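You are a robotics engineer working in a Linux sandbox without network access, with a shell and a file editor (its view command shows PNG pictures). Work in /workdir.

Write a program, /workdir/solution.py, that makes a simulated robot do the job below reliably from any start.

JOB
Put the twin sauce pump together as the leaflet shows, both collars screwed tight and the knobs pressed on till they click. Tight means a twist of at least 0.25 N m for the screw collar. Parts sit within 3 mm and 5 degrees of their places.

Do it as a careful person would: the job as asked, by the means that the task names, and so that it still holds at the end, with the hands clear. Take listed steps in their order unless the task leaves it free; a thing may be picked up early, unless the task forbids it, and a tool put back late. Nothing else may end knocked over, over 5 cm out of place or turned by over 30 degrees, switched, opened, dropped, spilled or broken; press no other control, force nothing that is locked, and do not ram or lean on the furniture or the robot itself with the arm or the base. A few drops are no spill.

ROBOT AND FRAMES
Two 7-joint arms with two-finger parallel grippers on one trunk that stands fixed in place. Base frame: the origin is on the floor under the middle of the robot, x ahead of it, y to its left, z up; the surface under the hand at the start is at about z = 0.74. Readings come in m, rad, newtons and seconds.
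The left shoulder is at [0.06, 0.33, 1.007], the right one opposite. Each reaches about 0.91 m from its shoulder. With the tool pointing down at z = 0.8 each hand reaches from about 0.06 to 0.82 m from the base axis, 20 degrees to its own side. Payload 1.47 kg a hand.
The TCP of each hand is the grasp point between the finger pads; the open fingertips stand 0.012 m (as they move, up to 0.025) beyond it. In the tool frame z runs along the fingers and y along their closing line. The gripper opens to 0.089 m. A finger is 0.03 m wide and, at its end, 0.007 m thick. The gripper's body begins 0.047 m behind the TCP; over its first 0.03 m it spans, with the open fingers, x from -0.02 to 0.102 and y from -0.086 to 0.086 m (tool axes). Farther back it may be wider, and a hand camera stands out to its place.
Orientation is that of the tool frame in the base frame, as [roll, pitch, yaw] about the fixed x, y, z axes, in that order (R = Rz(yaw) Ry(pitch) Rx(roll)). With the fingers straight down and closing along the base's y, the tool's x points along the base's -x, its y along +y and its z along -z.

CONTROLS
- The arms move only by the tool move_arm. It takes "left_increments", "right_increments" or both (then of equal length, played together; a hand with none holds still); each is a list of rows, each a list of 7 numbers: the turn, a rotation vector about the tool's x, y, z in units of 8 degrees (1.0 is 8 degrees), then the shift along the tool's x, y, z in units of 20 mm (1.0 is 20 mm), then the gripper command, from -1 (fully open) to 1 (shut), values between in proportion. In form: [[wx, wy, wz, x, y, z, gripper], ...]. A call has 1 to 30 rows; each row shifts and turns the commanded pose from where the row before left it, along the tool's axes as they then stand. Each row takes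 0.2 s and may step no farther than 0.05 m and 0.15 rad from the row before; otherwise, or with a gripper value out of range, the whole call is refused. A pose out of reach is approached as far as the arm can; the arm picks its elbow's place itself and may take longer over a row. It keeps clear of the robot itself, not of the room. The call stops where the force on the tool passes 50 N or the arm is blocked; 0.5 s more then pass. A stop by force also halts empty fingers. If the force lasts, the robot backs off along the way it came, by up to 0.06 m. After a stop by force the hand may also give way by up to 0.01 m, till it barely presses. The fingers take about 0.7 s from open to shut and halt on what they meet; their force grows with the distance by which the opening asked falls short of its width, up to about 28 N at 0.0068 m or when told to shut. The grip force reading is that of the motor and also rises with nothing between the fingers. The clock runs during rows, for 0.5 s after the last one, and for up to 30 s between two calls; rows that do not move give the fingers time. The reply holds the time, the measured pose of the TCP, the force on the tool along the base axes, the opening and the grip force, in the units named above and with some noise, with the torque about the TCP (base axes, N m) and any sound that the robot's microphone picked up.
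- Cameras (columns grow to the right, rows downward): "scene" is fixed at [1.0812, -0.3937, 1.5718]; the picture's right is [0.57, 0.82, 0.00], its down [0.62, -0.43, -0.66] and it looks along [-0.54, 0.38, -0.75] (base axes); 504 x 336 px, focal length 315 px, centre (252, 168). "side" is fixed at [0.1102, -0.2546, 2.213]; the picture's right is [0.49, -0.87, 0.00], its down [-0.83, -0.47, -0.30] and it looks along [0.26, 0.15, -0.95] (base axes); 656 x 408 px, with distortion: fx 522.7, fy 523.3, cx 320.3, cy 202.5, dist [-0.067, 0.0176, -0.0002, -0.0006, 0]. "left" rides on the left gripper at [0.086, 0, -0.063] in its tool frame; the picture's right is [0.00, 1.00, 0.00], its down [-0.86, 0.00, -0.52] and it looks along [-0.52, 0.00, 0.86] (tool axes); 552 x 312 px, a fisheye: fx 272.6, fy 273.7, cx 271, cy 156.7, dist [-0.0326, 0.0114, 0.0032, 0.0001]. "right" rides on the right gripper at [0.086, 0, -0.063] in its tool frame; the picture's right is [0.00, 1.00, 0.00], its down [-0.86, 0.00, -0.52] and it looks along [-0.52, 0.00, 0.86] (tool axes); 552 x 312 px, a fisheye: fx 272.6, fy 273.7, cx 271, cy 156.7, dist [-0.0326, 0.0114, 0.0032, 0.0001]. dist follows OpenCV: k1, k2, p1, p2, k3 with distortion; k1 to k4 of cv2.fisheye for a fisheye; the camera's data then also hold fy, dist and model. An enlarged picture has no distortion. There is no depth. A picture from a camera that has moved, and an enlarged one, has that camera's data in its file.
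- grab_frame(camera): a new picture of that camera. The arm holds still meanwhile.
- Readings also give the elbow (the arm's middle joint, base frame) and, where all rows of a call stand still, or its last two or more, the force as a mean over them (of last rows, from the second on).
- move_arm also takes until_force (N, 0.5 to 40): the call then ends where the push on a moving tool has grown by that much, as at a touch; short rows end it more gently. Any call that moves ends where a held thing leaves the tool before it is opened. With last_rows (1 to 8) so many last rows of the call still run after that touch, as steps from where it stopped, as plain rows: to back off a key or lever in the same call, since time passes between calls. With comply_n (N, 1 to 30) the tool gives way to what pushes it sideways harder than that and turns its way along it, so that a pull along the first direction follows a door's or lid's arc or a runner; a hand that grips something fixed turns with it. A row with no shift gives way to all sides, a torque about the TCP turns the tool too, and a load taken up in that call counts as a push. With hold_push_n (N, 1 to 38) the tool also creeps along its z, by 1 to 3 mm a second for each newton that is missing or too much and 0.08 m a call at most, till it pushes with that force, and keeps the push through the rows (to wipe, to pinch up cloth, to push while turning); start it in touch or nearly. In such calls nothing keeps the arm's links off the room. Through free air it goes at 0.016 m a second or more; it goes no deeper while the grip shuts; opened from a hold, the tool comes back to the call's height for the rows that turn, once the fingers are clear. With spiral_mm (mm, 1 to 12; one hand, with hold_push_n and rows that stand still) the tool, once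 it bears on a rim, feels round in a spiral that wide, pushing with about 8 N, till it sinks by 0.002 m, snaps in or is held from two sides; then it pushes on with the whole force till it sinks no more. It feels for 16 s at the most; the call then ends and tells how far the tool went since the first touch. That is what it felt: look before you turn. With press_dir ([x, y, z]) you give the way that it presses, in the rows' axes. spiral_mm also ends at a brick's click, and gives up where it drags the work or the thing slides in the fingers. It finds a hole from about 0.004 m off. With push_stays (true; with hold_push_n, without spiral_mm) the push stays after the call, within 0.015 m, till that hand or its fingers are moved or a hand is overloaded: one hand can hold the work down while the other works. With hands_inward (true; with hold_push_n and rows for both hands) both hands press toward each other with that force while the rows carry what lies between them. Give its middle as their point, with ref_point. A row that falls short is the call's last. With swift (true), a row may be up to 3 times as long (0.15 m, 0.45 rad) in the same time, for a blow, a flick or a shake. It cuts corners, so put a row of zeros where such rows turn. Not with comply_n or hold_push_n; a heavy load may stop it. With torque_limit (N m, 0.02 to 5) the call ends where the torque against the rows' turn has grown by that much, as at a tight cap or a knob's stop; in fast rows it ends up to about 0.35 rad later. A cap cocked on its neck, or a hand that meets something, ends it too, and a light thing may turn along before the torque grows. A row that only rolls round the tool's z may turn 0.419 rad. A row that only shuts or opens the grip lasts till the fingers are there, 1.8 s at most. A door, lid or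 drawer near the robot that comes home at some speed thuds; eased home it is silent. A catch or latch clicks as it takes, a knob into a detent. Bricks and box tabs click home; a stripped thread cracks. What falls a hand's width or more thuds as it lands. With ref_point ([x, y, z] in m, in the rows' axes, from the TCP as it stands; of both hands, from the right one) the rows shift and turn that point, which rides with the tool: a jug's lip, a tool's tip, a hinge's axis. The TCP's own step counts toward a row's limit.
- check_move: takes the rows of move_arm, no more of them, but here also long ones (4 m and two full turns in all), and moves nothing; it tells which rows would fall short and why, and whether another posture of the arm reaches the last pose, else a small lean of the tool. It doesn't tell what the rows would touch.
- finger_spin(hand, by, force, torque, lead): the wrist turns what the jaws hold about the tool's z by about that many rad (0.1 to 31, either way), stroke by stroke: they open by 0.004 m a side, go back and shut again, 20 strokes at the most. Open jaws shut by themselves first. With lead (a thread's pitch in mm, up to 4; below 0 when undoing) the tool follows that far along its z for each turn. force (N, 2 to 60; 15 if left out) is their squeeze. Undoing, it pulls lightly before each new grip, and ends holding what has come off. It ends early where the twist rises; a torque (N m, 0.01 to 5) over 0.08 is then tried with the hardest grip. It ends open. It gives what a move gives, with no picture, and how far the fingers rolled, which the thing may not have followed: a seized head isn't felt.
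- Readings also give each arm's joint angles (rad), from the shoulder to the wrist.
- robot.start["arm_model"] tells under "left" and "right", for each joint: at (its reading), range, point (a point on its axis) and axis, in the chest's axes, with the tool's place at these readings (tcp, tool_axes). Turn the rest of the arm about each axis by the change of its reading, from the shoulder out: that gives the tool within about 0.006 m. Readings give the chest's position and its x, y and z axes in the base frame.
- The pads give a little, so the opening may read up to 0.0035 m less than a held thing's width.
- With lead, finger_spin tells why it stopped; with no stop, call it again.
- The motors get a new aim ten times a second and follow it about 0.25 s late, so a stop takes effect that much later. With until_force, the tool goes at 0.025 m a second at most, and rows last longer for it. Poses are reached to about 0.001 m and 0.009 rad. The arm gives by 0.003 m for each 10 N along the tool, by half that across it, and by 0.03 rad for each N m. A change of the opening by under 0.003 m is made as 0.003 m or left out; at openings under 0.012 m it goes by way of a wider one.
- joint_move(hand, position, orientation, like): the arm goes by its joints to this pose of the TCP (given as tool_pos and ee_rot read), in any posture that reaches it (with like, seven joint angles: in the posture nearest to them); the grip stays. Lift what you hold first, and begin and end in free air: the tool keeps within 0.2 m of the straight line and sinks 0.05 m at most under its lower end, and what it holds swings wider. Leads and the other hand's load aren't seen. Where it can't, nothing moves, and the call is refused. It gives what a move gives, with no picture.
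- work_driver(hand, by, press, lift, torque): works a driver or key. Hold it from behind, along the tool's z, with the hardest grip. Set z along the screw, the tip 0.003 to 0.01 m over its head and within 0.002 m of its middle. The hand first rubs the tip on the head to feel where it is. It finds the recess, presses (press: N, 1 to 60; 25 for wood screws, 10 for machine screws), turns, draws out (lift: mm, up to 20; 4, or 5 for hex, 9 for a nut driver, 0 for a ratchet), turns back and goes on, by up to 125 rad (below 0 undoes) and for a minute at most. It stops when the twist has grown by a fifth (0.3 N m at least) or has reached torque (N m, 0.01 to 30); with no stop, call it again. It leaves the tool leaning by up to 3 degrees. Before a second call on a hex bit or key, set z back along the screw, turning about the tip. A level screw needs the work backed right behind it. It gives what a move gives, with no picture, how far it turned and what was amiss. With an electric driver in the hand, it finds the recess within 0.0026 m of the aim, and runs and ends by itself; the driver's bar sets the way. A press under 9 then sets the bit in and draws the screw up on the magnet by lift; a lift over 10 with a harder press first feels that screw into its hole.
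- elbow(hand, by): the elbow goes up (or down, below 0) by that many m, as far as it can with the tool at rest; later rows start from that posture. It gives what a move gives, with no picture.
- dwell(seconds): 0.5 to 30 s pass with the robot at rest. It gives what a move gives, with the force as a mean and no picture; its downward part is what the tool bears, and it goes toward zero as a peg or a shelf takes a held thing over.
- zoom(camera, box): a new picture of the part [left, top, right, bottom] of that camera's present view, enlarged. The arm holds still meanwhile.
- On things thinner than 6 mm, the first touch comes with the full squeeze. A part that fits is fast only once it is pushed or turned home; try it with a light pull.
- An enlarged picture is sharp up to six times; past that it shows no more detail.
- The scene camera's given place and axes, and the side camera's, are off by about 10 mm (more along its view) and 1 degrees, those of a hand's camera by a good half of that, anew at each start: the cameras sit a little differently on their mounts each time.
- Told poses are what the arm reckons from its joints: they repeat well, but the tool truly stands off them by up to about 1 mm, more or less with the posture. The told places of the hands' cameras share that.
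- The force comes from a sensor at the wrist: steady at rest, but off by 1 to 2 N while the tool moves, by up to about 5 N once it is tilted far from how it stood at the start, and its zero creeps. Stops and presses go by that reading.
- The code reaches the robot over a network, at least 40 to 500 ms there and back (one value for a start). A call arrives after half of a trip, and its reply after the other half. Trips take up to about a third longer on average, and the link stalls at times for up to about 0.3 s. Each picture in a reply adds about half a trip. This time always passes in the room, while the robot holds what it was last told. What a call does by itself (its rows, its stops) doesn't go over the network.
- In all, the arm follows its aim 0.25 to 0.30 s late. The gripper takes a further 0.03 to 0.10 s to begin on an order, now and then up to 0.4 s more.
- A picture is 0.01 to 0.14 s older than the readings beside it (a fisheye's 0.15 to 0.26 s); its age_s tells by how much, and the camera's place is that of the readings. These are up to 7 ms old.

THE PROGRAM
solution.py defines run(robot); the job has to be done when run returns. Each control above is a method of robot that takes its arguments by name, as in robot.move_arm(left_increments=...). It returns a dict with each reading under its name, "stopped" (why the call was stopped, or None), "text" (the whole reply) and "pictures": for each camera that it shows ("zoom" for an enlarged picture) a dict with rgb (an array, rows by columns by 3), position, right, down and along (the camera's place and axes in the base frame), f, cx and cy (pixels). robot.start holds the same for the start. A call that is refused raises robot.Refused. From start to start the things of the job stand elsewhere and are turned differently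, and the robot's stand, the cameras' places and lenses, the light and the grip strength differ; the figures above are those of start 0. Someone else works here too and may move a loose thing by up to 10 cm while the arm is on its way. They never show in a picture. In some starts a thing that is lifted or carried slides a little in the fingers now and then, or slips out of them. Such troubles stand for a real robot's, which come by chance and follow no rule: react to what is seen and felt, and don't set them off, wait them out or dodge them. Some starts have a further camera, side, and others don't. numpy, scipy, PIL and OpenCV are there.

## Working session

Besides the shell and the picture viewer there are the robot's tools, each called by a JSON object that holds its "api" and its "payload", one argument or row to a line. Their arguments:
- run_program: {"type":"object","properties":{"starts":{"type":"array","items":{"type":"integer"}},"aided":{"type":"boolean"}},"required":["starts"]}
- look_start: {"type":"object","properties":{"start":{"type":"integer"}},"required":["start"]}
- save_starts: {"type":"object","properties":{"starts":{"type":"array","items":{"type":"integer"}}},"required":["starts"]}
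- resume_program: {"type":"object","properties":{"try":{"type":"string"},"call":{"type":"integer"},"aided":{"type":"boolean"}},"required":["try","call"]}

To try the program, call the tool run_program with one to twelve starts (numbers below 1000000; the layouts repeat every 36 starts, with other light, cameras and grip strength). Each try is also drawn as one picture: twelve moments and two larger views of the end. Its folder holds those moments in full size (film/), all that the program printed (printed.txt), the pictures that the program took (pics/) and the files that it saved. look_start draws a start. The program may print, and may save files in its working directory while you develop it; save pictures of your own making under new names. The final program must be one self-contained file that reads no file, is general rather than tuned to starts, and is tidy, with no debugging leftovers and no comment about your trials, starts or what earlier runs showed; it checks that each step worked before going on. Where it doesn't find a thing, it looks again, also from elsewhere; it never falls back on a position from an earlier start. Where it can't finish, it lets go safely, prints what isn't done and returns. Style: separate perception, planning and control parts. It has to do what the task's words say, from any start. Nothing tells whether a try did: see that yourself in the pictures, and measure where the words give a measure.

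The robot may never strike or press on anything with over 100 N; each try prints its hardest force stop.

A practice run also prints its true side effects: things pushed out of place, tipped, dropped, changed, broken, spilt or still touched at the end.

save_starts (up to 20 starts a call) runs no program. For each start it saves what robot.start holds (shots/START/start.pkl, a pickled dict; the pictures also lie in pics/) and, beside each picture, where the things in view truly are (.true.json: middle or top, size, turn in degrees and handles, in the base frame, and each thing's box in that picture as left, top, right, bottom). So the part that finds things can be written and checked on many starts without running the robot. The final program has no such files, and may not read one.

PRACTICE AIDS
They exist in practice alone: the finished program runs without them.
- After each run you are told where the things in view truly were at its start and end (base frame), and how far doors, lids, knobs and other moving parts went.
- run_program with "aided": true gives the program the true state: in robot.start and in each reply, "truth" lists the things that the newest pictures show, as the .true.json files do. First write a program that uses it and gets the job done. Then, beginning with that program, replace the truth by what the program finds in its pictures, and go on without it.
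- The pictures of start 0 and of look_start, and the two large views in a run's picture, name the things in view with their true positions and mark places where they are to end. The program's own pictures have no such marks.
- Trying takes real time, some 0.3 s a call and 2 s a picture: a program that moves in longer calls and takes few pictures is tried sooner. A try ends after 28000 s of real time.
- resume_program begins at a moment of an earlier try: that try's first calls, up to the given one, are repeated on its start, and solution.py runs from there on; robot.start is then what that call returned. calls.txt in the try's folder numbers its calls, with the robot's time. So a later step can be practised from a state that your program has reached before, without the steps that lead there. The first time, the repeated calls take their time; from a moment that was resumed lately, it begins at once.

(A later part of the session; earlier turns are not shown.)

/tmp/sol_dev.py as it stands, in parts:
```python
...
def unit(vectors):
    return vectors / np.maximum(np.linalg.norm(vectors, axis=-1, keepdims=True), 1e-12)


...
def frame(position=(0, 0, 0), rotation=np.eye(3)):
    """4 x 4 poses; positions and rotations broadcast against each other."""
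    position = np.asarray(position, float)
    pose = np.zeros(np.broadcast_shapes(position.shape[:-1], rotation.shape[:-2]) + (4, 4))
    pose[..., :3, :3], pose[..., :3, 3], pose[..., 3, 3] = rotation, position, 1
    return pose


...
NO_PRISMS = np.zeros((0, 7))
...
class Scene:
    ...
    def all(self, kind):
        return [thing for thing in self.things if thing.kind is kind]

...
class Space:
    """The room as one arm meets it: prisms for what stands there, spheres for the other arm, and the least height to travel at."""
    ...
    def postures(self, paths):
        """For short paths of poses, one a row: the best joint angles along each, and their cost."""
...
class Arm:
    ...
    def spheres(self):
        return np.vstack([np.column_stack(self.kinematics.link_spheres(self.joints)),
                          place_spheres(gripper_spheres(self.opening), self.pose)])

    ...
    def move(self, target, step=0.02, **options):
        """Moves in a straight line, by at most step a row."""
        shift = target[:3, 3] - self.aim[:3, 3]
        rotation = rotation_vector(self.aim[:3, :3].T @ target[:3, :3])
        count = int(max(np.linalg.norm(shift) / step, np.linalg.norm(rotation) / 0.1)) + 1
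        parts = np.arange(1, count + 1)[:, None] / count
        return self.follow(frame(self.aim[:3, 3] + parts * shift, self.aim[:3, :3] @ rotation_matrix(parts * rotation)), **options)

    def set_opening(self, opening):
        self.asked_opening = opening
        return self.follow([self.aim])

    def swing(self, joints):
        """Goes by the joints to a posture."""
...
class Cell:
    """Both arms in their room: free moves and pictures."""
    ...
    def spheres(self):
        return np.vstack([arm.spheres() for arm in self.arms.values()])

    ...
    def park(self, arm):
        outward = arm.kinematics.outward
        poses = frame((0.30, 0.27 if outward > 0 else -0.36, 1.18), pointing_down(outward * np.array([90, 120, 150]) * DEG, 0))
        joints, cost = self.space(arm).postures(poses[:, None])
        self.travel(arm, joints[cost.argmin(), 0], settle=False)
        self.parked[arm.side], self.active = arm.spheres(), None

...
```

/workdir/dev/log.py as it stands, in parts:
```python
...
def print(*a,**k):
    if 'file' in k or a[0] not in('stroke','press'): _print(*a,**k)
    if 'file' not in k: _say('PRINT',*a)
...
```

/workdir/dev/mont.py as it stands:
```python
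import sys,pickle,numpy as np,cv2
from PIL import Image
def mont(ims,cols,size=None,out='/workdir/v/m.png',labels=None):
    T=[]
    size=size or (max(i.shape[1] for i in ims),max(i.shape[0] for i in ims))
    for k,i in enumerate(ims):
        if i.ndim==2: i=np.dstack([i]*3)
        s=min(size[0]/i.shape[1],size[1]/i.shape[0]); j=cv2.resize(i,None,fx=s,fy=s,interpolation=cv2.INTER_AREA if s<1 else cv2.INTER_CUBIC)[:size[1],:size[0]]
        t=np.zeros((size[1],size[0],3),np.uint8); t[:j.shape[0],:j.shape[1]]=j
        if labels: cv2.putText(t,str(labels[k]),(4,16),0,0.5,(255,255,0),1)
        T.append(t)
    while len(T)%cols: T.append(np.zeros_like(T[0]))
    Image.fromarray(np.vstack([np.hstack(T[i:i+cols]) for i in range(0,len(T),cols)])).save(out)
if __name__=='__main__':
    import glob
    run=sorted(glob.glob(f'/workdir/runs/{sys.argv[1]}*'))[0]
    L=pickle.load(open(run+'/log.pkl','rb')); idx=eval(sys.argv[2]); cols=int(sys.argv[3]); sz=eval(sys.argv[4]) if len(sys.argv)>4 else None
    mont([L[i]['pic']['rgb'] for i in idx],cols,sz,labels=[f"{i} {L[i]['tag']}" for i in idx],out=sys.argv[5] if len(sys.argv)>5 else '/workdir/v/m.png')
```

```bash
cd /workdir; cat src/m_skills.py src/n_job.py; cat dev/build.py dev/log.py dev/drop.py
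```

```text
# ======================================================================================
# Control: taking and fitting parts
# ======================================================================================

TOUCH = 4.0
LOOK_HEIGHT = 50 * MM
GRIP_PRESS, TIP_PRESS = 20.0, 36.0
CHECK_VIEWS = ((30, 10, 0.24), (130, 10, 0.24), (220, 10, 0.24))
SEATED_WITHIN = 2 * MM
FEELING = np.vstack([(0, 0, 0), 0.9 * MM * ring_round(UP, 4)[[0, 2, 1, 3]] @ turn(UP, 45 * DEG), 1.7 * MM * ring_round(UP, 4)[[0, 2, 1, 3]]])
THREAD_PITCH = 3 * MM
TIGHT, TIGHT_ENOUGH = 0.38, 0.31


class Transfer:
    """Brings one part to its seat, as a plan has it."""

    def __init__(self, cell, plan, just_seen):
        self.cell, self.scene, self.plan, self.arm = cell, cell.scene, plan, cell.arms[plan.side]
        self.thing, self.seat, self.kind, self.handling = plan.thing, plan.seat, plan.thing.kind, HANDLING[plan.thing.kind]
        self.least_support = FAINT_SUPPORT if just_seen else CLEAR_SUPPORT
        self.fastened = False
        self.grasp = np.linalg.inv(plan.hold)  # The part's pose in the tool frame.
        self.hand_at_pick = np.linalg.inv(self.thing.pose) @ plan.pick.hand
        self.part_at_release = np.linalg.inv(self.seat.pose) @ plan.place.hand @ self.grasp

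    def run(self):
        self.measure_seat()
        self.pick()
        self.carry_to(self.plan.place)
        self.fit()
        self.release(self.plan.place)
        self.check()

    def measure_seat(self):
        """Measures what the part goes onto, from the very posture in which the part will be brought."""
        self.cell.travel(self.arm, self.plan.place.hover)
        tops = [base.hull[base.hull[:, 2] > base.hull[:, 2].max() - 45 * MM] for base in self.seat.bases]
        picture = self.cell.close_up(self.arm, np.vstack(tops))
        for base in self.seat.bases:
            self.scene.confirm(base, picture, FAINT_SUPPORT)

    def pick(self):
        arm, approach = self.arm, self.plan.pick
        self.cell.travel(arm, approach.hover, settle=False)
        arm.set_opening(approach.opening)
        expect_free(arm.move(raised(approach.hand, LOOK_HEIGHT), 0.015))
        there = self.scene.confirm(self.thing, self.cell.close_up(arm, self.thing.hull), self.least_support)
        self.scene.things.remove(self.thing)
        if not there:
            raise Trouble(f"the {self.kind.name} is not where it was")
        hand = self.thing.pose @ self.hand_at_pick
        arm.follow([raised(hand, LOOK_HEIGHT)])
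        expect_free(arm.move(hand, until_force=TOUCH))
        arm.set_opening(0)
        self.expect_held()
        expect_free(arm.move(raised(hand, approach.lift), 0.012))
        self.expect_held()

    def holds(self):
        width = self.handling.width
        return self.arm.asked_opening == 0 and abs(self.arm.opening - width) < min(3.5 * MM, 0.6 * width)

    def expect_held(self):
        if not self.holds():
            raise Trouble(f"the fingers do not hold the {self.kind.name}")

    def carry_to(self, approach):
        self.cell.travel(self.arm, approach.hover, laden_spheres(self.kind, np.linalg.inv(self.grasp), self.handling.width))

    def measure_grasp(self):
        self.expect_held()
        held = Thing(self.kind, self.arm.pose @ self.grasp)
        pose = locate_held(self.kind, held.pose, self.arm.pose, self.cell.close_up(self.arm, held.hull))
        self.grasp = np.linalg.inv(self.arm.pose) @ pose

    def fit(self):
        """Lowers the part into its seat and makes it fast there."""
        goal = self.seat.pose @ self.part_at_release
        sway = (self.seat.bases[-1].position - self.seat.bases[0].position) * (1, 1, 0)
        for _ in range(3):
            self.measure_grasp()
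            if self.insert(goal, sway):
                break
            self.arm.move(raised(goal @ np.linalg.inv(self.grasp), self.plan.place.lift), 0.012)
        else:
            raise Trouble(f"the {self.kind.name} does not go home")
        self.fastened = self.kind in (COLLAR, KNOB)
        if self.kind is COLLAR:
            screw(self.arm, self.seat.pose, self.plan.place)
        if self.kind is KNOB:
            snap(self.arm, self.seat.pose, self.plan.place)

    def insert(self, goal, sway):
        """Lowers the part to the goal, feeling round for the way wherever it catches. Tells whether it got there."""
        arm, handling = self.arm, self.handling
        narrows = np.array(handling.narrows) - handling.release
        hand = goal @ np.linalg.inv(self.grasp)
        height = max(handling.entry - handling.release, 0) + 4 * MM
        bottom = -2.5 * MM if np.isclose(narrows, 0).any() else 0.0
        arm.move(raised(hand, arm.aim[2, 3] - hand[2, 3]))
        expect_free(arm.move(frame(sway) @ raised(hand, height), until_force=TOUCH))
        lag = 0.7 * ((arm.aim - arm.pose) @ self.grasp)[:3, 3] * (1, 1, 0)
        for aside in FEELING @ goal[:3, :3].T:
            heights = descent(height, bottom, narrows)[:, None]
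            path = frame(heights * UP + np.clip(heights / 0.05, 0, 1) * sway + lag + aside) @ hand
            if aside.any():
                arm.follow([raised(arm.aim, 3 * MM), path[0]])
            arm.follow(path, until_force=TOUCH)
            self.expect_held()
            height = arm.pose[2, 3] - hand[2, 3]
            if height < SEATED_WITHIN:
                return True
            height += 3 * MM
        return False

    def release(self, approach):
        self.arm.set_opening(approach.opening)
        expect_free(self.arm.move(raised(self.arm.aim, 0.06), 0.012))

    def check(self):
        """Looks whether the part sits as it should, and notes where it is."""
        thing, seat = self.thing, self.seat
        thing.pose, thing.assembled, seat.thing = seat.pose, True, thing
        self.scene.things.append(thing)
        pose = self.look_into_barrel() if self.kind in (BALL, SPRING) else self.look_at_seat()
        if pose is None:
            self.scene.things.remove(thing)
            seat.thing = None
            raise Trouble(f"the {self.kind.name} is not in its place")
        if not sits(pose, seat.pose):
            thing.pose, thing.assembled, seat.thing = upright(pose[:3, 3], yaw_of(pose)), False, None
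            raise Trouble(f"the {self.kind.name} does not sit right")
        thing.pose = upright((*pose[:2, 3], seat.pose[2, 3]), yaw_of(pose))

    def look_at_seat(self):
        blockers, hull = self.scene.blockers(self.thing), self.thing.hull
        pose = locate_seated(self.kind, self.seat.pose, [self.cell.close_up(self.arm, hull)], blockers)
        self.rise()
        if pose is None or not sits(pose, self.seat.pose):
            pictures = self.cell.views(self.arm, hull.mean(0), 0.6 * np.ptp(hull, axis=0).max() + 0.01, CHECK_VIEWS)
            pose = locate_seated(self.kind, self.seat.pose, pictures, blockers)
        return pose

    def look_into_barrel(self):
        barrel = self.seat.base.thing
        mouth = barrel.position + BARREL.prisms[0][6] * UP
        self.rise()
        self.cell.travel(self.arm, self.cell.space(self.arm).overhead(mouth, self.arm.joints))
        return self.seat.pose if lies_in_barrel(self.kind, barrel, self.cell.close_up(self.arm, mouth[None], 22 * MM)) else None

    def rise(self):
        """Takes the hand straight up until it is clear to travel."""
        arm, lifts = self.arm, np.arange(0, 0.2, 0.01)
        spheres = laden_spheres(self.kind, np.linalg.inv(self.grasp), arm.opening) if self.holds() else gripper_spheres(arm.opening)
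        clear = self.cell.space(arm).hover_clearance(raised(arm.aim, lifts), spheres) > TRAVEL_MARGIN
        if not clear[0]:
            expect_free(arm.move(raised(arm.aim, lifts[clear.argmax() if clear.any() else -1]), 0.015))

    def put_back(self):
        """Sets the part down where it was taken from."""
        self.rise()
        self.carry_to(self.plan.pick)
        self.measure_grasp()
        hand = self.thing.pose @ self.hand_at_pick @ np.linalg.inv(self.plan.hold) @ np.linalg.inv(self.grasp)
        self.arm.move(raised(hand, self.arm.aim[2, 3] - hand[2, 3]))
        self.arm.follow(raised(hand, descent(self.arm.aim[2, 3] - hand[2, 3], -2.5 * MM, [0])), until_force=TOUCH)
        self.release(self.plan.pick)

    def abandon(self):
        """Leaves the hand empty and clear of everything, after a trouble."""
        if self.holds() and not self.fastened:
            self.put_back()
        elif self.arm.asked_opening == 0:
            self.arm.set_opening(self.plan.pick.opening)
        self.rise()


def sits(pose, seat):
    return np.linalg.norm((pose - seat)[:3, 3]) < 3.5 * MM and tilt_of(pose) < 3.5 * DEG


def descent(top, bottom, narrows):
    """Heights for the rows of a way down; they lie close together where the part may meet something."""
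    heights = [top]
    while heights[-1] > bottom:
        careful = any(-2 * MM < heights[-1] - narrow < 5.5 * MM for narrow in narrows)
        heights.append(max(heights[-1] - (1.2 * MM if careful else 4 * MM), bottom))
    return np.array(heights)


def press(arm, force):
    """Presses straight down, harder step by step, until a click is heard or the force is reached. Tells whether it clicked."""
    start = arm.reading("ft_force")[2]
    for _ in range(int(force / 2)):
        reply = arm.follow(raised(arm.aim, -np.array([1, 2, 3, 3]) * MM))
        print("press", (arm.pose[:3, 3] * 1000).round(1), arm.reading("ft_force").round(1))
        if "snap" in reply["text"] or "click" in reply["text"]:
            return True
        if arm.reading("ft_force")[2] - start > force:
            break
    return False


def snap(arm, seat, approach):
    """Presses the knob on its rod until it clicks: in the grip, and if that is too weak, with the shut fingertips."""
    held = arm.aim
    clicked = press(arm, GRIP_PRESS)
    arm.move(held, 0.004)
    if not clicked:
        arm.set_opening(approach.opening)
        arm.move(raised(held, 0.04))
        arm.set_opening(0)
        tip = transform(frame(rotation=held[:3, :3]), np.array([(-13 * MM * np.sign(np.round(held[2, 0], 1)), 0, fingertip(0))]))[0]
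        over_knob = frame(seat[:3, 3] + KNOB.prisms[0][6] * UP - tip, held[:3, :3])
        arm.move(raised(over_knob, 8 * MM))
        arm.move(raised(over_knob, -3 * MM), 0.0015, until_force=TOUCH)
        clicked = press(arm, TIP_PRESS)
        arm.move(raised(over_knob, 8 * MM), 0.004)
    if not clicked:
        raise Trouble("the knob does not click")


def twist(arm, centre):
    """The counter-clockwise torque on the hand about the vertical through the centre."""
    return (arm.reading("ft_torque") + np.cross(arm.pose[:3, 3] - centre, arm.reading("ft_force")))[2]


def screw(arm, seat, approach):
    """Turns the collar, which rests on its thread, clockwise in strokes until it proves tight in two grips running."""
    centre, start = seat[:3, 3], raised(arm.aim, -0.5 * MM)
    lowest = start[2, 3] - 1.8 * MM

    def turned(angles, pitch=0.0):
        return frame(centre) @ upright(np.outer(-angles / (2 * np.pi) * pitch, UP), -angles) @ frame(-centre) @ start

    total, was_tight, zero = 0.0, False, twist(arm, centre)
    while total < 3.2 * 2 * np.pi:
        pace = 0.09 if total + approach.stroke < 1.9 * 2 * np.pi and not was_tight else 0.05
        reply = arm.follow(turned(np.arange(approach.stroke, 0, -pace)[::-1], THREAD_PITCH), torque_limit=TIGHT)
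        angle = wrap(yaw_of(start) - yaw_of(arm.aim))
        tight = "torque" in (reply["stopped"] or "") or twist(arm, centre) - zero > TIGHT_ENOUGH
        print("stroke", round(angle, 2), tight, round(twist(arm, centre) - zero, 3), arm.reading("ft_force").round(1), (arm.pose[:3, 3] * 1000).round(1), round(arm.opening, 4))
        if tight and was_tight:
            return
        total, was_tight = total + max(angle, 0.3), tight
        arm.set_opening(approach.opening)
        start = raised(start, max(-angle / (2 * np.pi) * THREAD_PITCH, lowest - start[2, 3]))
        expect_free(arm.follow(turned(np.linspace(angle, 0, int(abs(angle) / 0.14) + 2))))
        zero = twist(arm, centre)
        arm.set_opening(0)
    raise Trouble("the collar does not get tight")


# ======================================================================================
# The job
# ======================================================================================

# Yaw, lean and distance of the hand camera.
OVERVIEWS = ((200, 10, 0.5), (100, 0, 0.5), (20, 0, 0.5))
STAND_VIEWS = ((200, 10, 0.42), (270, 0, 0.30), (170, 25, 0.26), (90, -10, 0.26), (20, 0, 0.32))
WIDE_VIEWS = ((-35, 0, 0.48), (40, 0, 0.48), (120, 0, 0.48), (190, 15, 0.48))
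NEAR_VIEWS = ((0, 0, 0.36), (100, 0, 0.36), (200, 15, 0.36))
FRONT_VIEWS = ((60, 0, 0.42), (160, 0, 0.42))
OTHER_VIEWS = ((0, 0, 0.42), (80, 0, 0.42), (160, 10, 0.42), (240, 10, 0.42))


def survey(cell):
    """Calibrates both hand cameras on the stand and finds everything on the table."""
    scene, pictures, stands = cell.scene, [], []
    middle = np.array([*scene.table.mean(0), TABLE_HEIGHT + 0.02])
    for side in ("right", "left"):
        cell.park(cell.arms[side])
    for arm in cell.arms.values():
        wide, stand = [], None
        for stance in OVERVIEWS:
            wide += cell.views(arm, middle - 0.04 * AHEAD, 0.32, [stance])
            stand = find_stand(wide[-1], scene.table) if wide else None
            if stand is not None:
                break
        else:
            raise Trouble("the stand is nowhere to be seen")
        close = cell.views(arm, stand[:3, 3] + 0.02 * UP, 0.15, STAND_VIEWS)
        wide += cell.views(arm, middle + (-0.05, 0.28 * arm.kinematics.outward, 0), 0.34, WIDE_VIEWS)
        wide += cell.views(arm, middle - 0.2 * AHEAD, 0.26, FRONT_VIEWS)
        stands.append(calibrate(arm.camera, stand, close, wide))
        pictures += wide
    cell.park(arm)
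    scene.table, scene.height = find_table(pictures, TABLE_HEIGHT), np.mean(stands, 0)[2, 3]
    scene.things.append(Thing(STAND, upright((*np.mean(stands, 0)[:2, 3], scene.height), yaw_of(stands[0])), assembled=True))
    scene.update(pictures)
    for kind in scene.missing():
        look_again(cell, kind)


def look_again(cell, kind, last_seen=None):
    """Looks for a missing thing of the kind: round the place where it was last seen, then all over the table."""
    middle = np.array([*cell.scene.table.mean(0), cell.scene.height + 0.02])
    spots = [(middle + (x, y, 0), 0.26, OTHER_VIEWS) for x, y in ((-0.05, 0.3), (-0.17, 0), (-0.05, -0.3))]
    if last_seen is not None:
        place = np.array([*last_seen[:2], middle[2]])
        spots = [(place, 0.19, NEAR_VIEWS)] + sorted(spots, key=lambda spot: np.linalg.norm(spot[0] - place))
    for target, radius, stances in spots:
        if kind in cell.scene.missing():
            cell.scene.update(cell.views(cell.arms["left" if target[1] > 0.03 else "right"], target, radius, stances))


def fill(cell, seats):
    """Does one step of the leaflet."""
    troubles, last_seen = 0, None
    while empty := [seat for seat in seats if seat.thing is None]:
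        kind = empty[0].kind
        just_seen = kind in cell.scene.missing()
        look_again(cell, kind, last_seen)
        things = cell.scene.loose(kind)
        if not things:
            raise Trouble(f"no {kind.name} was found")
        options = plans({side: cell.space(arm) for side, arm in cell.arms.items()}, things, [seat for seat in empty if seat.kind is kind])
        if not options:
            raise Trouble(f"there is no way to bring the {kind.name} to its place")
        transfer = Transfer(cell, next_plan(options), just_seen)
        last_seen = transfer.thing.position
        try:
            transfer.run()
        except Trouble as trouble:
            print(f"Trouble: {trouble}")
            transfer.abandon()
            troubles += 1
            if troubles > 3 or transfer.fastened:
                raise


def run(robot):
    cell = Cell(robot)
    try:
        survey(cell)
        for seats in leaflet_steps(cell.scene.all(STAND)[0]):
            fill(cell, seats)
        cell.park(cell.active)
    except Trouble as trouble:
        print("Not done:", trouble)
"build.py [extra files...] : joins src/*.py (+ extras) into solution.py; `from build import S` gives the namespace"
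import glob,sys,types
def text(extra=()): return ''.join(open(f).read() for f in sorted(glob.glob('/workdir/src/*.py'))+list(extra)).rstrip('\n')+'\n'
if __name__=='__main__':
    t=text(sys.argv[1:]); compile(t,'solution','exec'); open('/workdir/solution.py','w').write(t); print(t.count('\n'),'lines')
else:
    open('/tmp/sol_dev.py','w').write(text()); sys.path.insert(0,'/tmp'); import sol_dev as S


# ---- dev logging wrapper
import pickle as _pk, sys as _sys, time as _tm, traceback as _tb, os as _os, re as _re
_SEEN={}; _LOG=[]; _N=[0]; _CELL=[None]; _F=open('dev.txt','w',buffering=1)
def _say(*a): print(f'[{_N[0]}]',*a,file=_F)
def _mm(v): return np.round(np.asarray(v)*1000,1).tolist()
def _d(a,b):
    "pose b against a, base axes"
    return f"d{_mm((b-a)[:3,3])} r{np.round(np.degrees(rotation_vector(b[:3,:3]@a[:3,:3].T)),1).tolist()}"
_call=Link.call
def _c(self,control,**k):
    if not _SEEN:
        for t in self.readings.get('truth') or []: _SEEN.setdefault((t['name'],),[]).append(np.array(t['centre']))
    r=_call(self,control,**k); _N[0]+=1
    side=k.get('hand') or k.get('camera') or ('left' if 'left_increments' in k else 'right' if 'right_increments' in k else None)
    _LOG.append(dict(n=_N[0],call=control,args=k,reply={a:b for a,b in r.items() if a!='pictures'}))
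    for t in r.get('truth') or []:
        key=(t['name'],); c=np.array(t['centre']); known=_SEEN.setdefault(key,[])
        if not any(np.linalg.norm(c-o)<.004 for o in known):
            if len(known)>=(1 if t['name'] in('drip tray','red tub','brown tub','pump stand','push knob','screw collar') else 2) and c[2]<.83 and np.linalg.norm((c-_SEEN[('pump stand',)][0])[:2])>.1 and not any(np.linalg.norm(c-np.array(self.readings[s+'_tool_pos']))<.07 and self.readings[s+'_finger_force']>5 for s in('left','right')): _say('  TRUTH new',t['name'],_mm(c),t.get('yaw'),_mm(t.get('size',0)))
            known.append(c)
    heard=_re.findall(r'heard.*',r['text'])
    if r.get('stopped') or heard: _say('  ',control,side,'STOP' ,(r.get('stopped') or '').split(';')[0].replace('the force on the tool changed by as much as was asked','touch').replace('stopped in ','')[:110],heard,side and (_mm(r[side+'_tool_pos']),np.round(r[side+'_ft_force'],1).tolist(),np.round(r[side+'_ft_torque'],2).tolist(),_mm(r[side+'_opening'])))
    return r
Link.call=_c
_pinit=Picture.__init__
def _pi(self,data,camera,spheres):
    _pinit(self,data,camera,spheres); self.n=_N[0]
    f=_sys._getframe(1); names=[]
    while f and len(names)<6: names.append(f.f_code.co_name); f=f.f_back
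    _LOG.append(dict(n=_N[0],pic={**{k:v for k,v in data.items() if k!='rgb'},'png':cv2.imencode('.png',data['rgb'])[1]},mount=camera.mount.copy(),cam=id(camera),spheres=spheres,stack=names))
Picture.__init__=_pi
def _wrap(name,after,owner=None):
    f=getattr(owner,name) if owner else globals()[name]
    def g(*a,**k):
        before=after(None,*a,**k) if getattr(after,'pre',0) else None
        r=f(*a,**k); after((r,before) if getattr(after,'pre',0) else r,*a,**k); return r
    if owner: setattr(owner,name,g)
    else: globals()[name]=g
def _held(r,kind,expected,hand,picture):
    _LOG.append(dict(n=picture.n,fit='held',kind=kind.name,prior=expected,pose=r,hand=hand))
    i=np.linalg.inv(hand); _say('held',kind.name,_d(i@expected,i@r),'sup %.2f'%support(kind.standing,r,[picture]))
_wrap('locate_held',_held)
def _seated(r,kind,seat,pictures,blockers):
    _LOG.append(dict(n=pictures[-1].n,fit='seated',kind=kind.name,prior=seat,pose=seat if r is None else r,blockers=blockers))
    _say('seated',kind.name,len(pictures),None if r is None else _d(seat,r)+' sup %.2f'%support(kind.standing,r,pictures,blockers,.8*MM))
_wrap('locate_seated',_seated)
def _conf(r,scene,thing,picture,least):
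    if r is None: return thing.pose.copy()
    ok,old=r; b=scene.blockers(thing)
    _LOG.append(dict(n=picture.n,fit='confirm',kind=thing.kind.name,prior=old,pose=thing.pose.copy(),blockers=b,ok=ok,assembled=thing.assembled))
    _say('confirm',thing.kind.name,ok,_d(old,thing.pose),'sup %.2f'%support(thing.kind.standing,thing.pose,[picture],b,.8*MM))
_wrap('lies_in_barrel',lambda r,kind,b,p:_say('inbarrel',kind.name,r))
_conf.pre=1; _wrap('confirm',_conf,Scene)
def _upd(r,scene,pictures,*a,**k):
    _LOG.append(dict(n=_N[0],things=[(t.kind.name,t.pose.copy(),t.assembled) for t in scene.things],table=scene.table,pics=[p.n for p in pictures],height=scene.height))
    _say('update',' '.join(f"{t.kind.name}{np.round(t.position[:2]*1000).astype(int).tolist()}" for t in scene.things if not t.assembled),'missing',[k.name for k in scene.missing()],'height',_mm(scene.height))
_wrap('update',_upd,Scene)
def _cal(r,camera,stand,close,wide):
    _LOG.append(dict(n=_N[0],calibrated=id(camera),mount=camera.mount.copy())); _say('calibrate',_d(stand,r),'mount',_d(np.eye(4),camera.mount),'sup %.2f'%support(STAND.standing,r,close))
_wrap('calibrate',_cal)
def _np(p,options): _say('PLAN',p.thing.kind.name,p.side,'lean %.0f cost %.1f/%.1f open %.0f/%.0f lift %.2f/%.2f'%(np.degrees(np.arcsin(p.hold[2,0])),p.pick.cost,p.place.cost,p.pick.opening*1000,p.place.opening*1000,p.pick.lift,p.place.lift),'clock',_CELL[0].link.readings['clock'])
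_wrap('next_plan',_np)
def _ins(r,t,goal,sway): _say('insert',r,_d(goal,t.arm.pose@t.grasp),'F',np.round(t.arm.reading('ft_force'),1).tolist(),'sway',_mm(sway[:2]))
_wrap('insert',_ins,Transfer)
_wrap('screw',lambda r,arm,*a:_say('screwed',_mm(arm.pose[:3,3]),arm.reading('ft_force').round(1).tolist(),arm.reading('ft_torque').round(2).tolist()))
_wrap('__init__',lambda r,cell,robot:_CELL.__setitem__(0,cell),Cell)
_print=print
def print(*a,**k):
    if 'file' in k or a[0] not in('stroke','press'): _print(*a,**k)
    if 'file' not in k: _say('PRINT',*a)
_run=run
def run(robot):
    t=_tm.time()
    try: _run(robot)
    except Exception: print(_tb.format_exc()[-900:])
    finally:
        _say('END wall',round(_tm.time()-t),'cpu',round(_tm.process_time()),'clock',_CELL[0].link.readings['clock'])
        _pk.dump(dict(log=_LOG,start=dict(robot.start),cams={id(a.camera):s for s,a in _CELL[0].arms.items()}),open('log.pkl','wb'))


# ---- dev: deliberate drops
def _drop(cell,seat,rng):
    kind=seat.kind; scene=cell.scene
    things=scene.loose(kind)
    if not things: return
    if rng.random()<.5 or kind is BALL: scene.ceiling=lambda:scene.height
    try:
        options=plans({side:cell.space(arm) for side,arm in cell.arms.items()},things,[seat])
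        if not options: return
        t=Transfer(cell,next_plan(options),False); arm=t.arm
        try: t.pick()
        except Trouble as e:
            _say('NATURAL',e); where=arm.pose@t.grasp; f=-1
            if 'not where' in str(e): t.abandon(); return
            if t.holds(): t.abandon(); return
        else:
            f=rng.uniform(-.1,1); spheres=laden_spheres(kind,t.plan.hold,t.handling.width)
            if f>0:
                route=[arm.joints]+cell.space(arm).route(arm.joints,t.plan.place.hover,spheres)
                J=np.vstack([np.linspace(a,b,400) for a,b in zip(route,route[1:])]); P=arm.kinematics.forward(J)[2]
                i=int(f*(len(J)-1))
                for q in route[1:1+i//400]: arm.swing(q)
                s=np.r_[0,np.cumsum(np.maximum(np.linalg.norm(np.diff(P[:,:3,3],axis=0),axis=1)/(.008 if kind is BALL else .03),np.linalg.norm(rotation_vector(P[1:,:3,:3]@P[:-1,:3,:3].transpose(0,2,1)),axis=1)/.11))]
                idx=np.minimum(np.searchsorted(s,s[i]+np.arange(-4,2)),len(J)-1); arm.swing(J[idx[0]])
                rows,aim=arm.rows(P[idx[1:]]); g=1-2*(t.handling.width+.016)/FULL_OPENING
                for r in rows[-2:]: r[6]=g
                arm.asked_opening=t.handling.width+.016
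                r=cell.link.call('move_arm',**{arm.side+'_increments':rows}); arm.aim=arm.pose; where=P[i]@t.grasp
            else: where=arm.pose@t.grasp; arm.set_opening(t.handling.width+.016)
    finally: scene.__dict__.pop('ceiling',None)
    arm.set_opening(t.handling.width+.016); t.rise()
    target=np.array([*where[:2,3],scene.height+.04])
    pics=cell.views(arm,target,.17,((0,0,.36),(80,0,.36),(160,10,.36),(240,10,.36)))
    _LOG.append(dict(n=_N[0],drop=kind.name,where=where,f=f,pics=[p.n for p in pics],known=[(x.kind.name,x.pose.copy(),x.assembled) for x in scene.things],table=scene.table,height=scene.height,seat=seat.pose,truth=cell.link.readings.get('truth')))
    _say('DROP',kind.name,'f %.2f'%f,_mm(where[:3,3]-(0,0,scene.height)))
def _run(robot):
    cell=Cell(robot); survey(cell); k=int(_os.getcwd().split('start')[-1]); rng=np.random.default_rng(k)
    built=_BUILT.get(k,0); n=0
    for seats in leaflet_steps(cell.scene.all(STAND)[0]):
        for seat in seats:
            n+=1
            try:
                if n<=built: fill(cell,[seat])
                else: _drop(cell,seat,rng)
            except Trouble as e:
                _say('TROUBLE',e)
                try:
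                    a=cell.active; a.set_opening(.07); a.move(raised(a.aim,.05))
                except Trouble: pass
            if seat.thing is None: seat.thing=Thing(seat.kind,seat.pose,True)
_BUILT={2:0,4:0,5:0,7:1,8:1,14:3,10:3,13:5,16:7,17:6,20:7,19:7}
```

```bash
cd /workdir/dev; cat h1.py; echo ------; cat h2.py; echo -----; cat rl.py; export OMP_NUM_THREADS=1 OPENBLAS_NUM_THREADS=1; rm -f /tmp/hunt/*; (python3 h1.py "tray|tub|lid|ball" > /tmp/h1a.txt 2>&1 &) ; sleep 3; (python3 h1.py "barrel|spring|plunger|collar|knob" > /tmp/h1b.txt 2>&1 &)
```

```text
"hunt on the drop data: h1.py REGEX runs... ; results cached in /tmp/hunt"
from rl import *
import sys,re,time,os
from multiprocessing import Pool
NAMES={'lid':'spout lid','barrel':'pump barrel','ball':'valve ball','collar':'screw collar','knob':'push knob'}
ALL='021_1 021_11 022_2 022_4 022_5 022_7 022_8 022_14 022_13 022_16 022_17 022_19'.split()
def crop(im,p,c,r,n=200):
    u=p.project(np.array([c]))[0]; h=r*p.focal/np.linalg.norm(p.eye-c); k=im.shape[0]/p.rgb.shape[0]; u=(u+.5)*k-.5; h*=k
    return cv2.warpAffine(im,np.array([[n/2/h,0,n/2-u[0]*n/2/h],[0,n/2/h,n/2-u[1]*n/2/h]]),(n,n),flags=cv2.INTER_AREA)
def one(a):
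    name,pat=a; cv2.setNumThreads(1); R=Run(name.replace('_','_start')); out=[]; extra=[]
    for d in R.log:
        if 'drop' not in d or not d['pics']: continue
        f=f'/tmp/hunt/{name}_{d["n"]}.pkl'
        if re.search(pat,d['drop']):
            k=KINDS[d['drop']]; P=[R.pic(n) for n in d['pics']]; known=[S.Thing(KINDS[a],b,c) for a,b,c in d['known']]+extra
            t=time.time(); H=S.Hunt(P,d['table'],d['height'],known); res=H.find(k); t=time.time()-t
            T=[x['centre'] for n in d['pics'] for x in R.calls[n]['reply']['truth'] if x['name']==NAMES.get(k.name,k.name)]
            r=dict(name=name,n=d['n'],kind=k.name,res=res,T=T,t=t,known=[(x.kind.name,x.pose,x.assembled) for x in known])
            pickle.dump(r,open(f,'wb')); out.append(r)
        if os.path.exists(f):
            r=pickle.load(open(f,'rb'))
            if r['res'] and r['res'][0][0]>.7: extra.append(S.Thing(KINDS[r['kind']],r['res'][0][1]))
    return out
def line(r):
    k=KINDS[r['kind']]
    if not r['res']: return f"{r['name']}:{r['n']} {r['kind']} none"
    s,p,pl,ev=r['res'][0]; c=S.transform(p,k.middle[None])[0]; e=min([np.linalg.norm(c-t) for t in r['T']],default=9)
    far=[e2 for s2,q,_,e2 in r['res'] if np.linalg.norm(S.transform(q,k.middle[None])[0]-c)>.008 or abs(q[:3,2]@p[:3,2])<.9 or (q[:3,2]@p[:3,2]<0 and k is not S.SPRING)]
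    return f"{r['name'][1:]}:{r['n']} {s:.2f}p{pl:.2f} {ev:.0f}/{max(far,default=0):.0f} e{e*1000:.0f} t{np.degrees(S.tilt_of(p)):.0f}"
if __name__=='__main__':
    os.makedirs('/tmp/hunt',exist_ok=True)
    with Pool(2) as pool: O=sum(pool.map(one,[(n,sys.argv[1]) for n in sys.argv[2:] or ALL],1),[])
    for kind in KINDS:
        L=[line(r) for r in O if r['kind']==kind]
        if L: print(kind,'%.0fs'%np.mean([r['t'] for r in O if r['kind']==kind]),' | '.join(L))
------
"overlay montage of cached hunt results: h2.py REGEX [size cols views]"
from h1 import *
size,cols,views=(eval(a) for a in (sys.argv[2:5] or ['150','12','(1,)']))
ims=[];L=[]
for name in ALL:
    R=None
    for f in sorted(glob.glob(f'/tmp/hunt/{name}_*.pkl')):
        r=pickle.load(open(f,'rb'))
        if not re.search(sys.argv[1],f"{name[1:]}:{r['n']} {r['kind']}") or not r['res']: continue
        R=R or Run(name.replace('_','_start')); d=[d for d in R.log if 'drop' in d and d['n']==r['n']][0]; k=KINDS[r['kind']]; s,pose=r['res'][0][:2]
        b=S.prisms_of(S.Thing(KINDS[a],b,c) for a,b,c in r['known']); P=[R.pic(n) for n in d['pics']]
        P.sort(key=lambda p:-len(S.Outline(k.all_round,pose,p,b))); c=S.transform(pose,k.middle[None])[0]; rad=np.linalg.norm(k.hull-k.middle,axis=1).max()*1.05+.008
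        for v in range(len(views)):
            p=P[min(v,len(P)-1)]; im=crop(np.clip(p.rgb,0,255).astype(np.uint8),p,c,rad,size); u0=p.project(c[None])[0]; h=rad*p.focal/np.linalg.norm(p.eye-c)
            for u in S.Outline(k.all_round,pose,p,b).pixels[::1+(k is S.SPRING)*2]: cv2.circle(im,tuple(int(x) for x in ((u-u0)*size/2/h+size/2)*16),10,(255,0,255),-1,cv2.LINE_AA,4)
            ims.append(im); L.append(f"{name[1:]}:{r['n']} {s*100:.0f} t{np.degrees(S.tilt_of(pose)):.0f}")
mont(ims,cols,(size,size),labels=L)
-----
"run log access"
from build import S
import pickle,glob,numpy as np,cv2
from mont import mont
KINDS={k.name:k for k in vars(S).values() if isinstance(k,S.Kind)}
class Run:
    def __init__(s,name):
        s.dir=sorted(glob.glob(f'/workdir/runs/{name}'+('' if 'start' in name else '*')))[0]; d=pickle.load(open(s.dir+'/log.pkl','rb')); s.log=d['log']; s.start=d['start']; s.side=d['cams']
        s.cams={i:S.Camera(d['start']['pictures'][h]) for i,h in d['cams'].items()} if 'arm_model' in d['start'] else None
        for l in s.log:
            if 'calibrated' in l: s.cams[l['calibrated']].mount=l['mount']
        s.pics={l['n']:l for l in s.log if 'pic' in l}; s.calls={l['n']:l for l in s.log if 'call' in l}; s.fits=[l for l in s.log if 'fit' in l]
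    def pic(s,n):
        l=s.pics[n]; return S.Picture(dict(l['pic'],rgb=cv2.imdecode(l['pic']['png'],1)),s.cams[l['cam']],l['spheres'])
    def fitpic(s,f):
        p=s.pic(f['n'])
        if 'free' in f: p.free=np.unpackbits(f['free'])[:p.free.size].reshape(p.free.shape).astype(np.float32)
        return p
def draw(pic,items,k=1,blockers=S.NO_PRISMS,mask=True):
    im=np.clip(pic.rgb,0,255)
    if mask: im=im.copy(); im[cv2.morphologyEx(pic.free,cv2.MORPH_GRADIENT,np.ones((2,2)))>0]=(0,255,255)
    im=cv2.resize(im.astype(np.uint8),None,fx=k,fy=k,interpolation=cv2.INTER_CUBIC)
    for edges,pose in items:
        for u in S.Outline(edges if isinstance(edges,S.Shape) else S.Shape(edges),pose,pic,blockers).pixels: cv2.circle(im,tuple(int(x) for x in ((u+.5)*k-.5)*16),20,(255,0,255),-1,cv2.LINE_AA,4)
    return im
def show(R,ns,cols=3,size=(500,500)):
    F=[f for f in R.fits if f['n'] in ns]
    mont([draw(R.fitpic(f),[(KINDS[f['kind']].edges,f['pose'])],1,f.get('blockers',S.NO_PRISMS)) for f in F],cols,size,labels=[f"{f['n']} {f['fit']} {f['kind']}" for f in F])
if __name__=='__main__':
    import sys; R=Run(sys.argv[1]); show(R,eval(sys.argv[2]),*(eval(a) for a in sys.argv[3:]))
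```

```bash
cd /workdir/dev; cat > meet_test.py <<'EOF'


def run(robot):
    cell=Cell(robot); L,R=cell.arms['left'],cell.arms['right']
    print(np.round(L.kinematics.limits,2).tolist())
    for side in ('right','left'): cell.park(cell.arms[side])
    P=np.array([.40,0,1.12])
    def tool(z,y): z=unit(np.array(z,float)); y=unit(np.array(y,float)); return np.c_[np.cross(y,z),y,z]
    cases=[((0,-1,0),(0,1,0),(1,0,0),(0,0,1),0,.034),((0,-1,-1),(0,1,-1),(1,0,0),(1,0,0),.034,.021),((0,-1,-1),(0,1,-1),(1,0,0),(0,1,1),.034,.021)]
    for za,zb,ya,yb,sep,w in cases:
        best=[]
        for arm,z,y,off in((L,za,ya,0),(R,zb,yb,sep)):
            opts=np.array([frame(P-(off+back)*unit(np.array(z,float)),tool(z,np.array(y)*s)) for s in(1,-1) for back in(.07,0)]).reshape(2,2,4,4)
            j,c=Space(arm.kinematics,NO_PRISMS,np.array([[0,0,9,.05]]),0).postures(opts); print(arm.side,c.round(2),j[c.argmin(),1].round(2))
            best.append((arm,opts[c.argmin()],j[c.argmin()],c.min()))
        if not all(np.isfinite(b[3]) for b in best): continue
        for arm,o,j,c in best:
            arm.set_opening(w+.018*(arm is R)); r=arm.swing(j[0]); print('swing',r['stopped'])
        for arm,o,j,c in best:
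            r=arm.move(o[1],.005,until_force=4); print(arm.side,r['stopped'],((arm.pose-o[1])[:3,3]*1000).round(1),r['text'][:160])
        print('gap',(np.linalg.norm(L.spheres()[10:,None,:3]-R.spheres()[10:,:3],axis=2)-L.spheres()[10:,None,3]-R.spheres()[10:,3]).min())
        robot.grab_frame(camera='scene')
        for arm,o,j,c in best: arm.move(o[0])
EOF
python3 build.py meet_test.py; cat /tmp/h1a.txt /tmp/h1b.txt; free -m
```

```text
1991 lines
               total        used        free      shared  buff/cache   available
Mem:            3984        1456        2328          13         432        2528
Swap:              0           0           0
```

{"api": "run_program", "payload": {
  "starts": [1],
  "aided": true
}}

```text
start 1: the program ran to its end; ended at 62 s after 29 calls; force stops 0; side effects: none; picture: runs/023_start1/film.png
truly, at the start (base frame, m): pump stand middle [0.553, -0.01, 0.762], turned -87.0 degrees; drip tray middle [0.372, -0.038, 0.749], turned -84.0 degrees; red tub middle [0.62, -0.25, 0.787], turned -87.0 degrees; spout lid middle [0.678, 0.335, 0.756], turned -70.0 degrees; pump barrel middle [0.394, 0.456, 0.794], turned -12.0 degrees; valve ball middle [0.391, 0.18, 0.768], turned -96.0 degrees; spring middle [0.478, 0.329, 0.758], turned 65.0 degrees; plunger middle [0.347, 0.118, 0.777], turned -5.0 degrees; brown tub middle [0.656, 0.186, 0.787], turned -85.0 degrees; spout lid middle [0.577, -0.445, 0.756], turned -176.0 degrees; pump barrel middle [0.78, -0.333, 0.794], turned 91.0 degrees; valve ball middle [0.392, -0.193, 0.768], turned -90.0 degrees; spring middle [0.339, -0.256, 0.758], turned -122.0 degrees; plunger middle [0.448, -0.426, 0.777], turned 135.0 degrees; screw collar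 middle [0.487, 0.181, 0.748], turned -83.0 degrees; push knob middle [0.57, 0.165, 0.749], turned 152.0 degrees
truly, at the end (base frame, m): pump stand middle [0.553, -0.01, 0.762], turned -87.0 degrees; drip tray middle [0.372, -0.038, 0.749], turned -84.0 degrees; red tub middle [0.62, -0.25, 0.787], turned -87.0 degrees; spout lid middle [0.678, 0.335, 0.756], turned -70.0 degrees; pump barrel middle [0.394, 0.456, 0.794], turned -12.0 degrees; valve ball middle [0.391, 0.18, 0.768], turned -96.0 degrees; spring middle [0.478, 0.329, 0.758], turned 65.0 degrees; plunger middle [0.347, 0.118, 0.777], turned -5.0 degrees; brown tub middle [0.656, 0.186, 0.787], turned -85.0 degrees; spout lid middle [0.577, -0.445, 0.756], turned -176.0 degrees; pump barrel middle [0.78, -0.333, 0.794], turned 91.0 degrees; valve ball middle [0.392, -0.193, 0.768], turned -90.0 degrees; spring middle [0.339, -0.256, 0.758], turned -122.0 degrees; plunger middle [0.448, -0.426, 0.777], turned 135.0 degrees; screw collar middle [0.487, 0.181, 0.748], turned -83.0 degrees; push knob middle [0.57, 0.165, 0.749], turned 152.0 degrees
[[-3.05, 3.05], [-2.02, 2.06], [-3.05, 3.05], [-0.05, 3.16], [-3.05, 3.05], [-1.66, 3.11], [-3.05, 3.05]]
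left [0. 0.] [ 0.29 -0.28  0.    2.48  1.74  1.34  0.93]
right [0. 0.] [ 0.29 -0.28  0.    2.48  1.74  1.34  2.5 ]
swing None
swing None
left None [ 0.3 -0.2 -0.6] clock: 20.5
left_tool_pos: [0.4003, -0.0002, 1.1194]
left_ee_rot: [0.047, 1.567, -1.525]
left_ft_force: [0.1, -0.5, 0.3]
left_ft_torque: [0.07, 0.01, -0.06]
lef
right None [-0.1  0.4 -0.1] clock: 24.0
left_tool_pos: [0.4003, 0.0001, 1.1195]
left_ee_rot: [0.092, 1.567, -1.478]
left_ft_force: [0.2, -0.5, 0.3]
left_ft_torque: [0.06, 0.01, -0.08]
left
gap 0.013997158178772437
left [0. 0.] [ 0.5  -0.34  0.    2.18  0.81  1.03  1.74]
right [0. 0.] [ 0.43 -0.38  0.    2.14  0.79  1.13 -1.4 ]
swing None
swing None
left None [-0.2 -0.4  0. ] clock: 39.8
left_tool_pos: [0.3998, -0.0004, 1.12]
left_ee_rot: [-3.134, 0.785, 1.576]
left_ft_force: [-0.1, 0.0, 0.3]
left_ft_torque: [0.06, 0.01, -0.02]
left_
right None [ 0.9 -0.6  1.1] clock: 43.3
left_tool_pos: [0.4, 0.0008, 1.1192]
left_ee_rot: [-3.133, 0.786, 1.579]
left_ft_force: [-1.1, 2.1, -1.1]
left_ft_torque: [0.03, 0.01, 0.03]
left_op
gap -0.002579736945769554
left [0. 0.] [ 0.5  -0.34  0.    2.18  0.81  1.03  1.74]
right [0.38 0.  ] [ 0.43 -0.38  0.    2.14  0.79  1.13  0.17]
swing None
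swing None
left None [ 0.3 -0.2  0. ] clock: 55.3
left_tool_pos: [0.4003, -0.0002, 1.12]
left_ee_rot: [-3.134, 0.786, 1.576]
left_ft_force: [0.0, -0.2, 0.4]
left_ft_torque: [0.09, 0.01, -0.03]
left_
right stopped in row 14 (right hand): the force on the tool changed by as much as was asked (hand on the other arm); the commanded pose now lies on the row's line, as far along as the tool got [ 0.3 -3.   3.2] clock: 59.0
left_tool_pos: [0.4001, 0.0012, 1.1185]
left_ee_rot: [-3.135, 0.784, 1.576]
left_ft_force: [0.2, -0.1, 0.0]
left_ft_torque: [0.14, 0.03, -0.06]
left
gap 0.00010783976829789252
```

```bash
sleep 560; cat /tmp/h1a.txt /tmp/h1b.txt; ls /tmp/hunt | wc -l
```

```text
92
```

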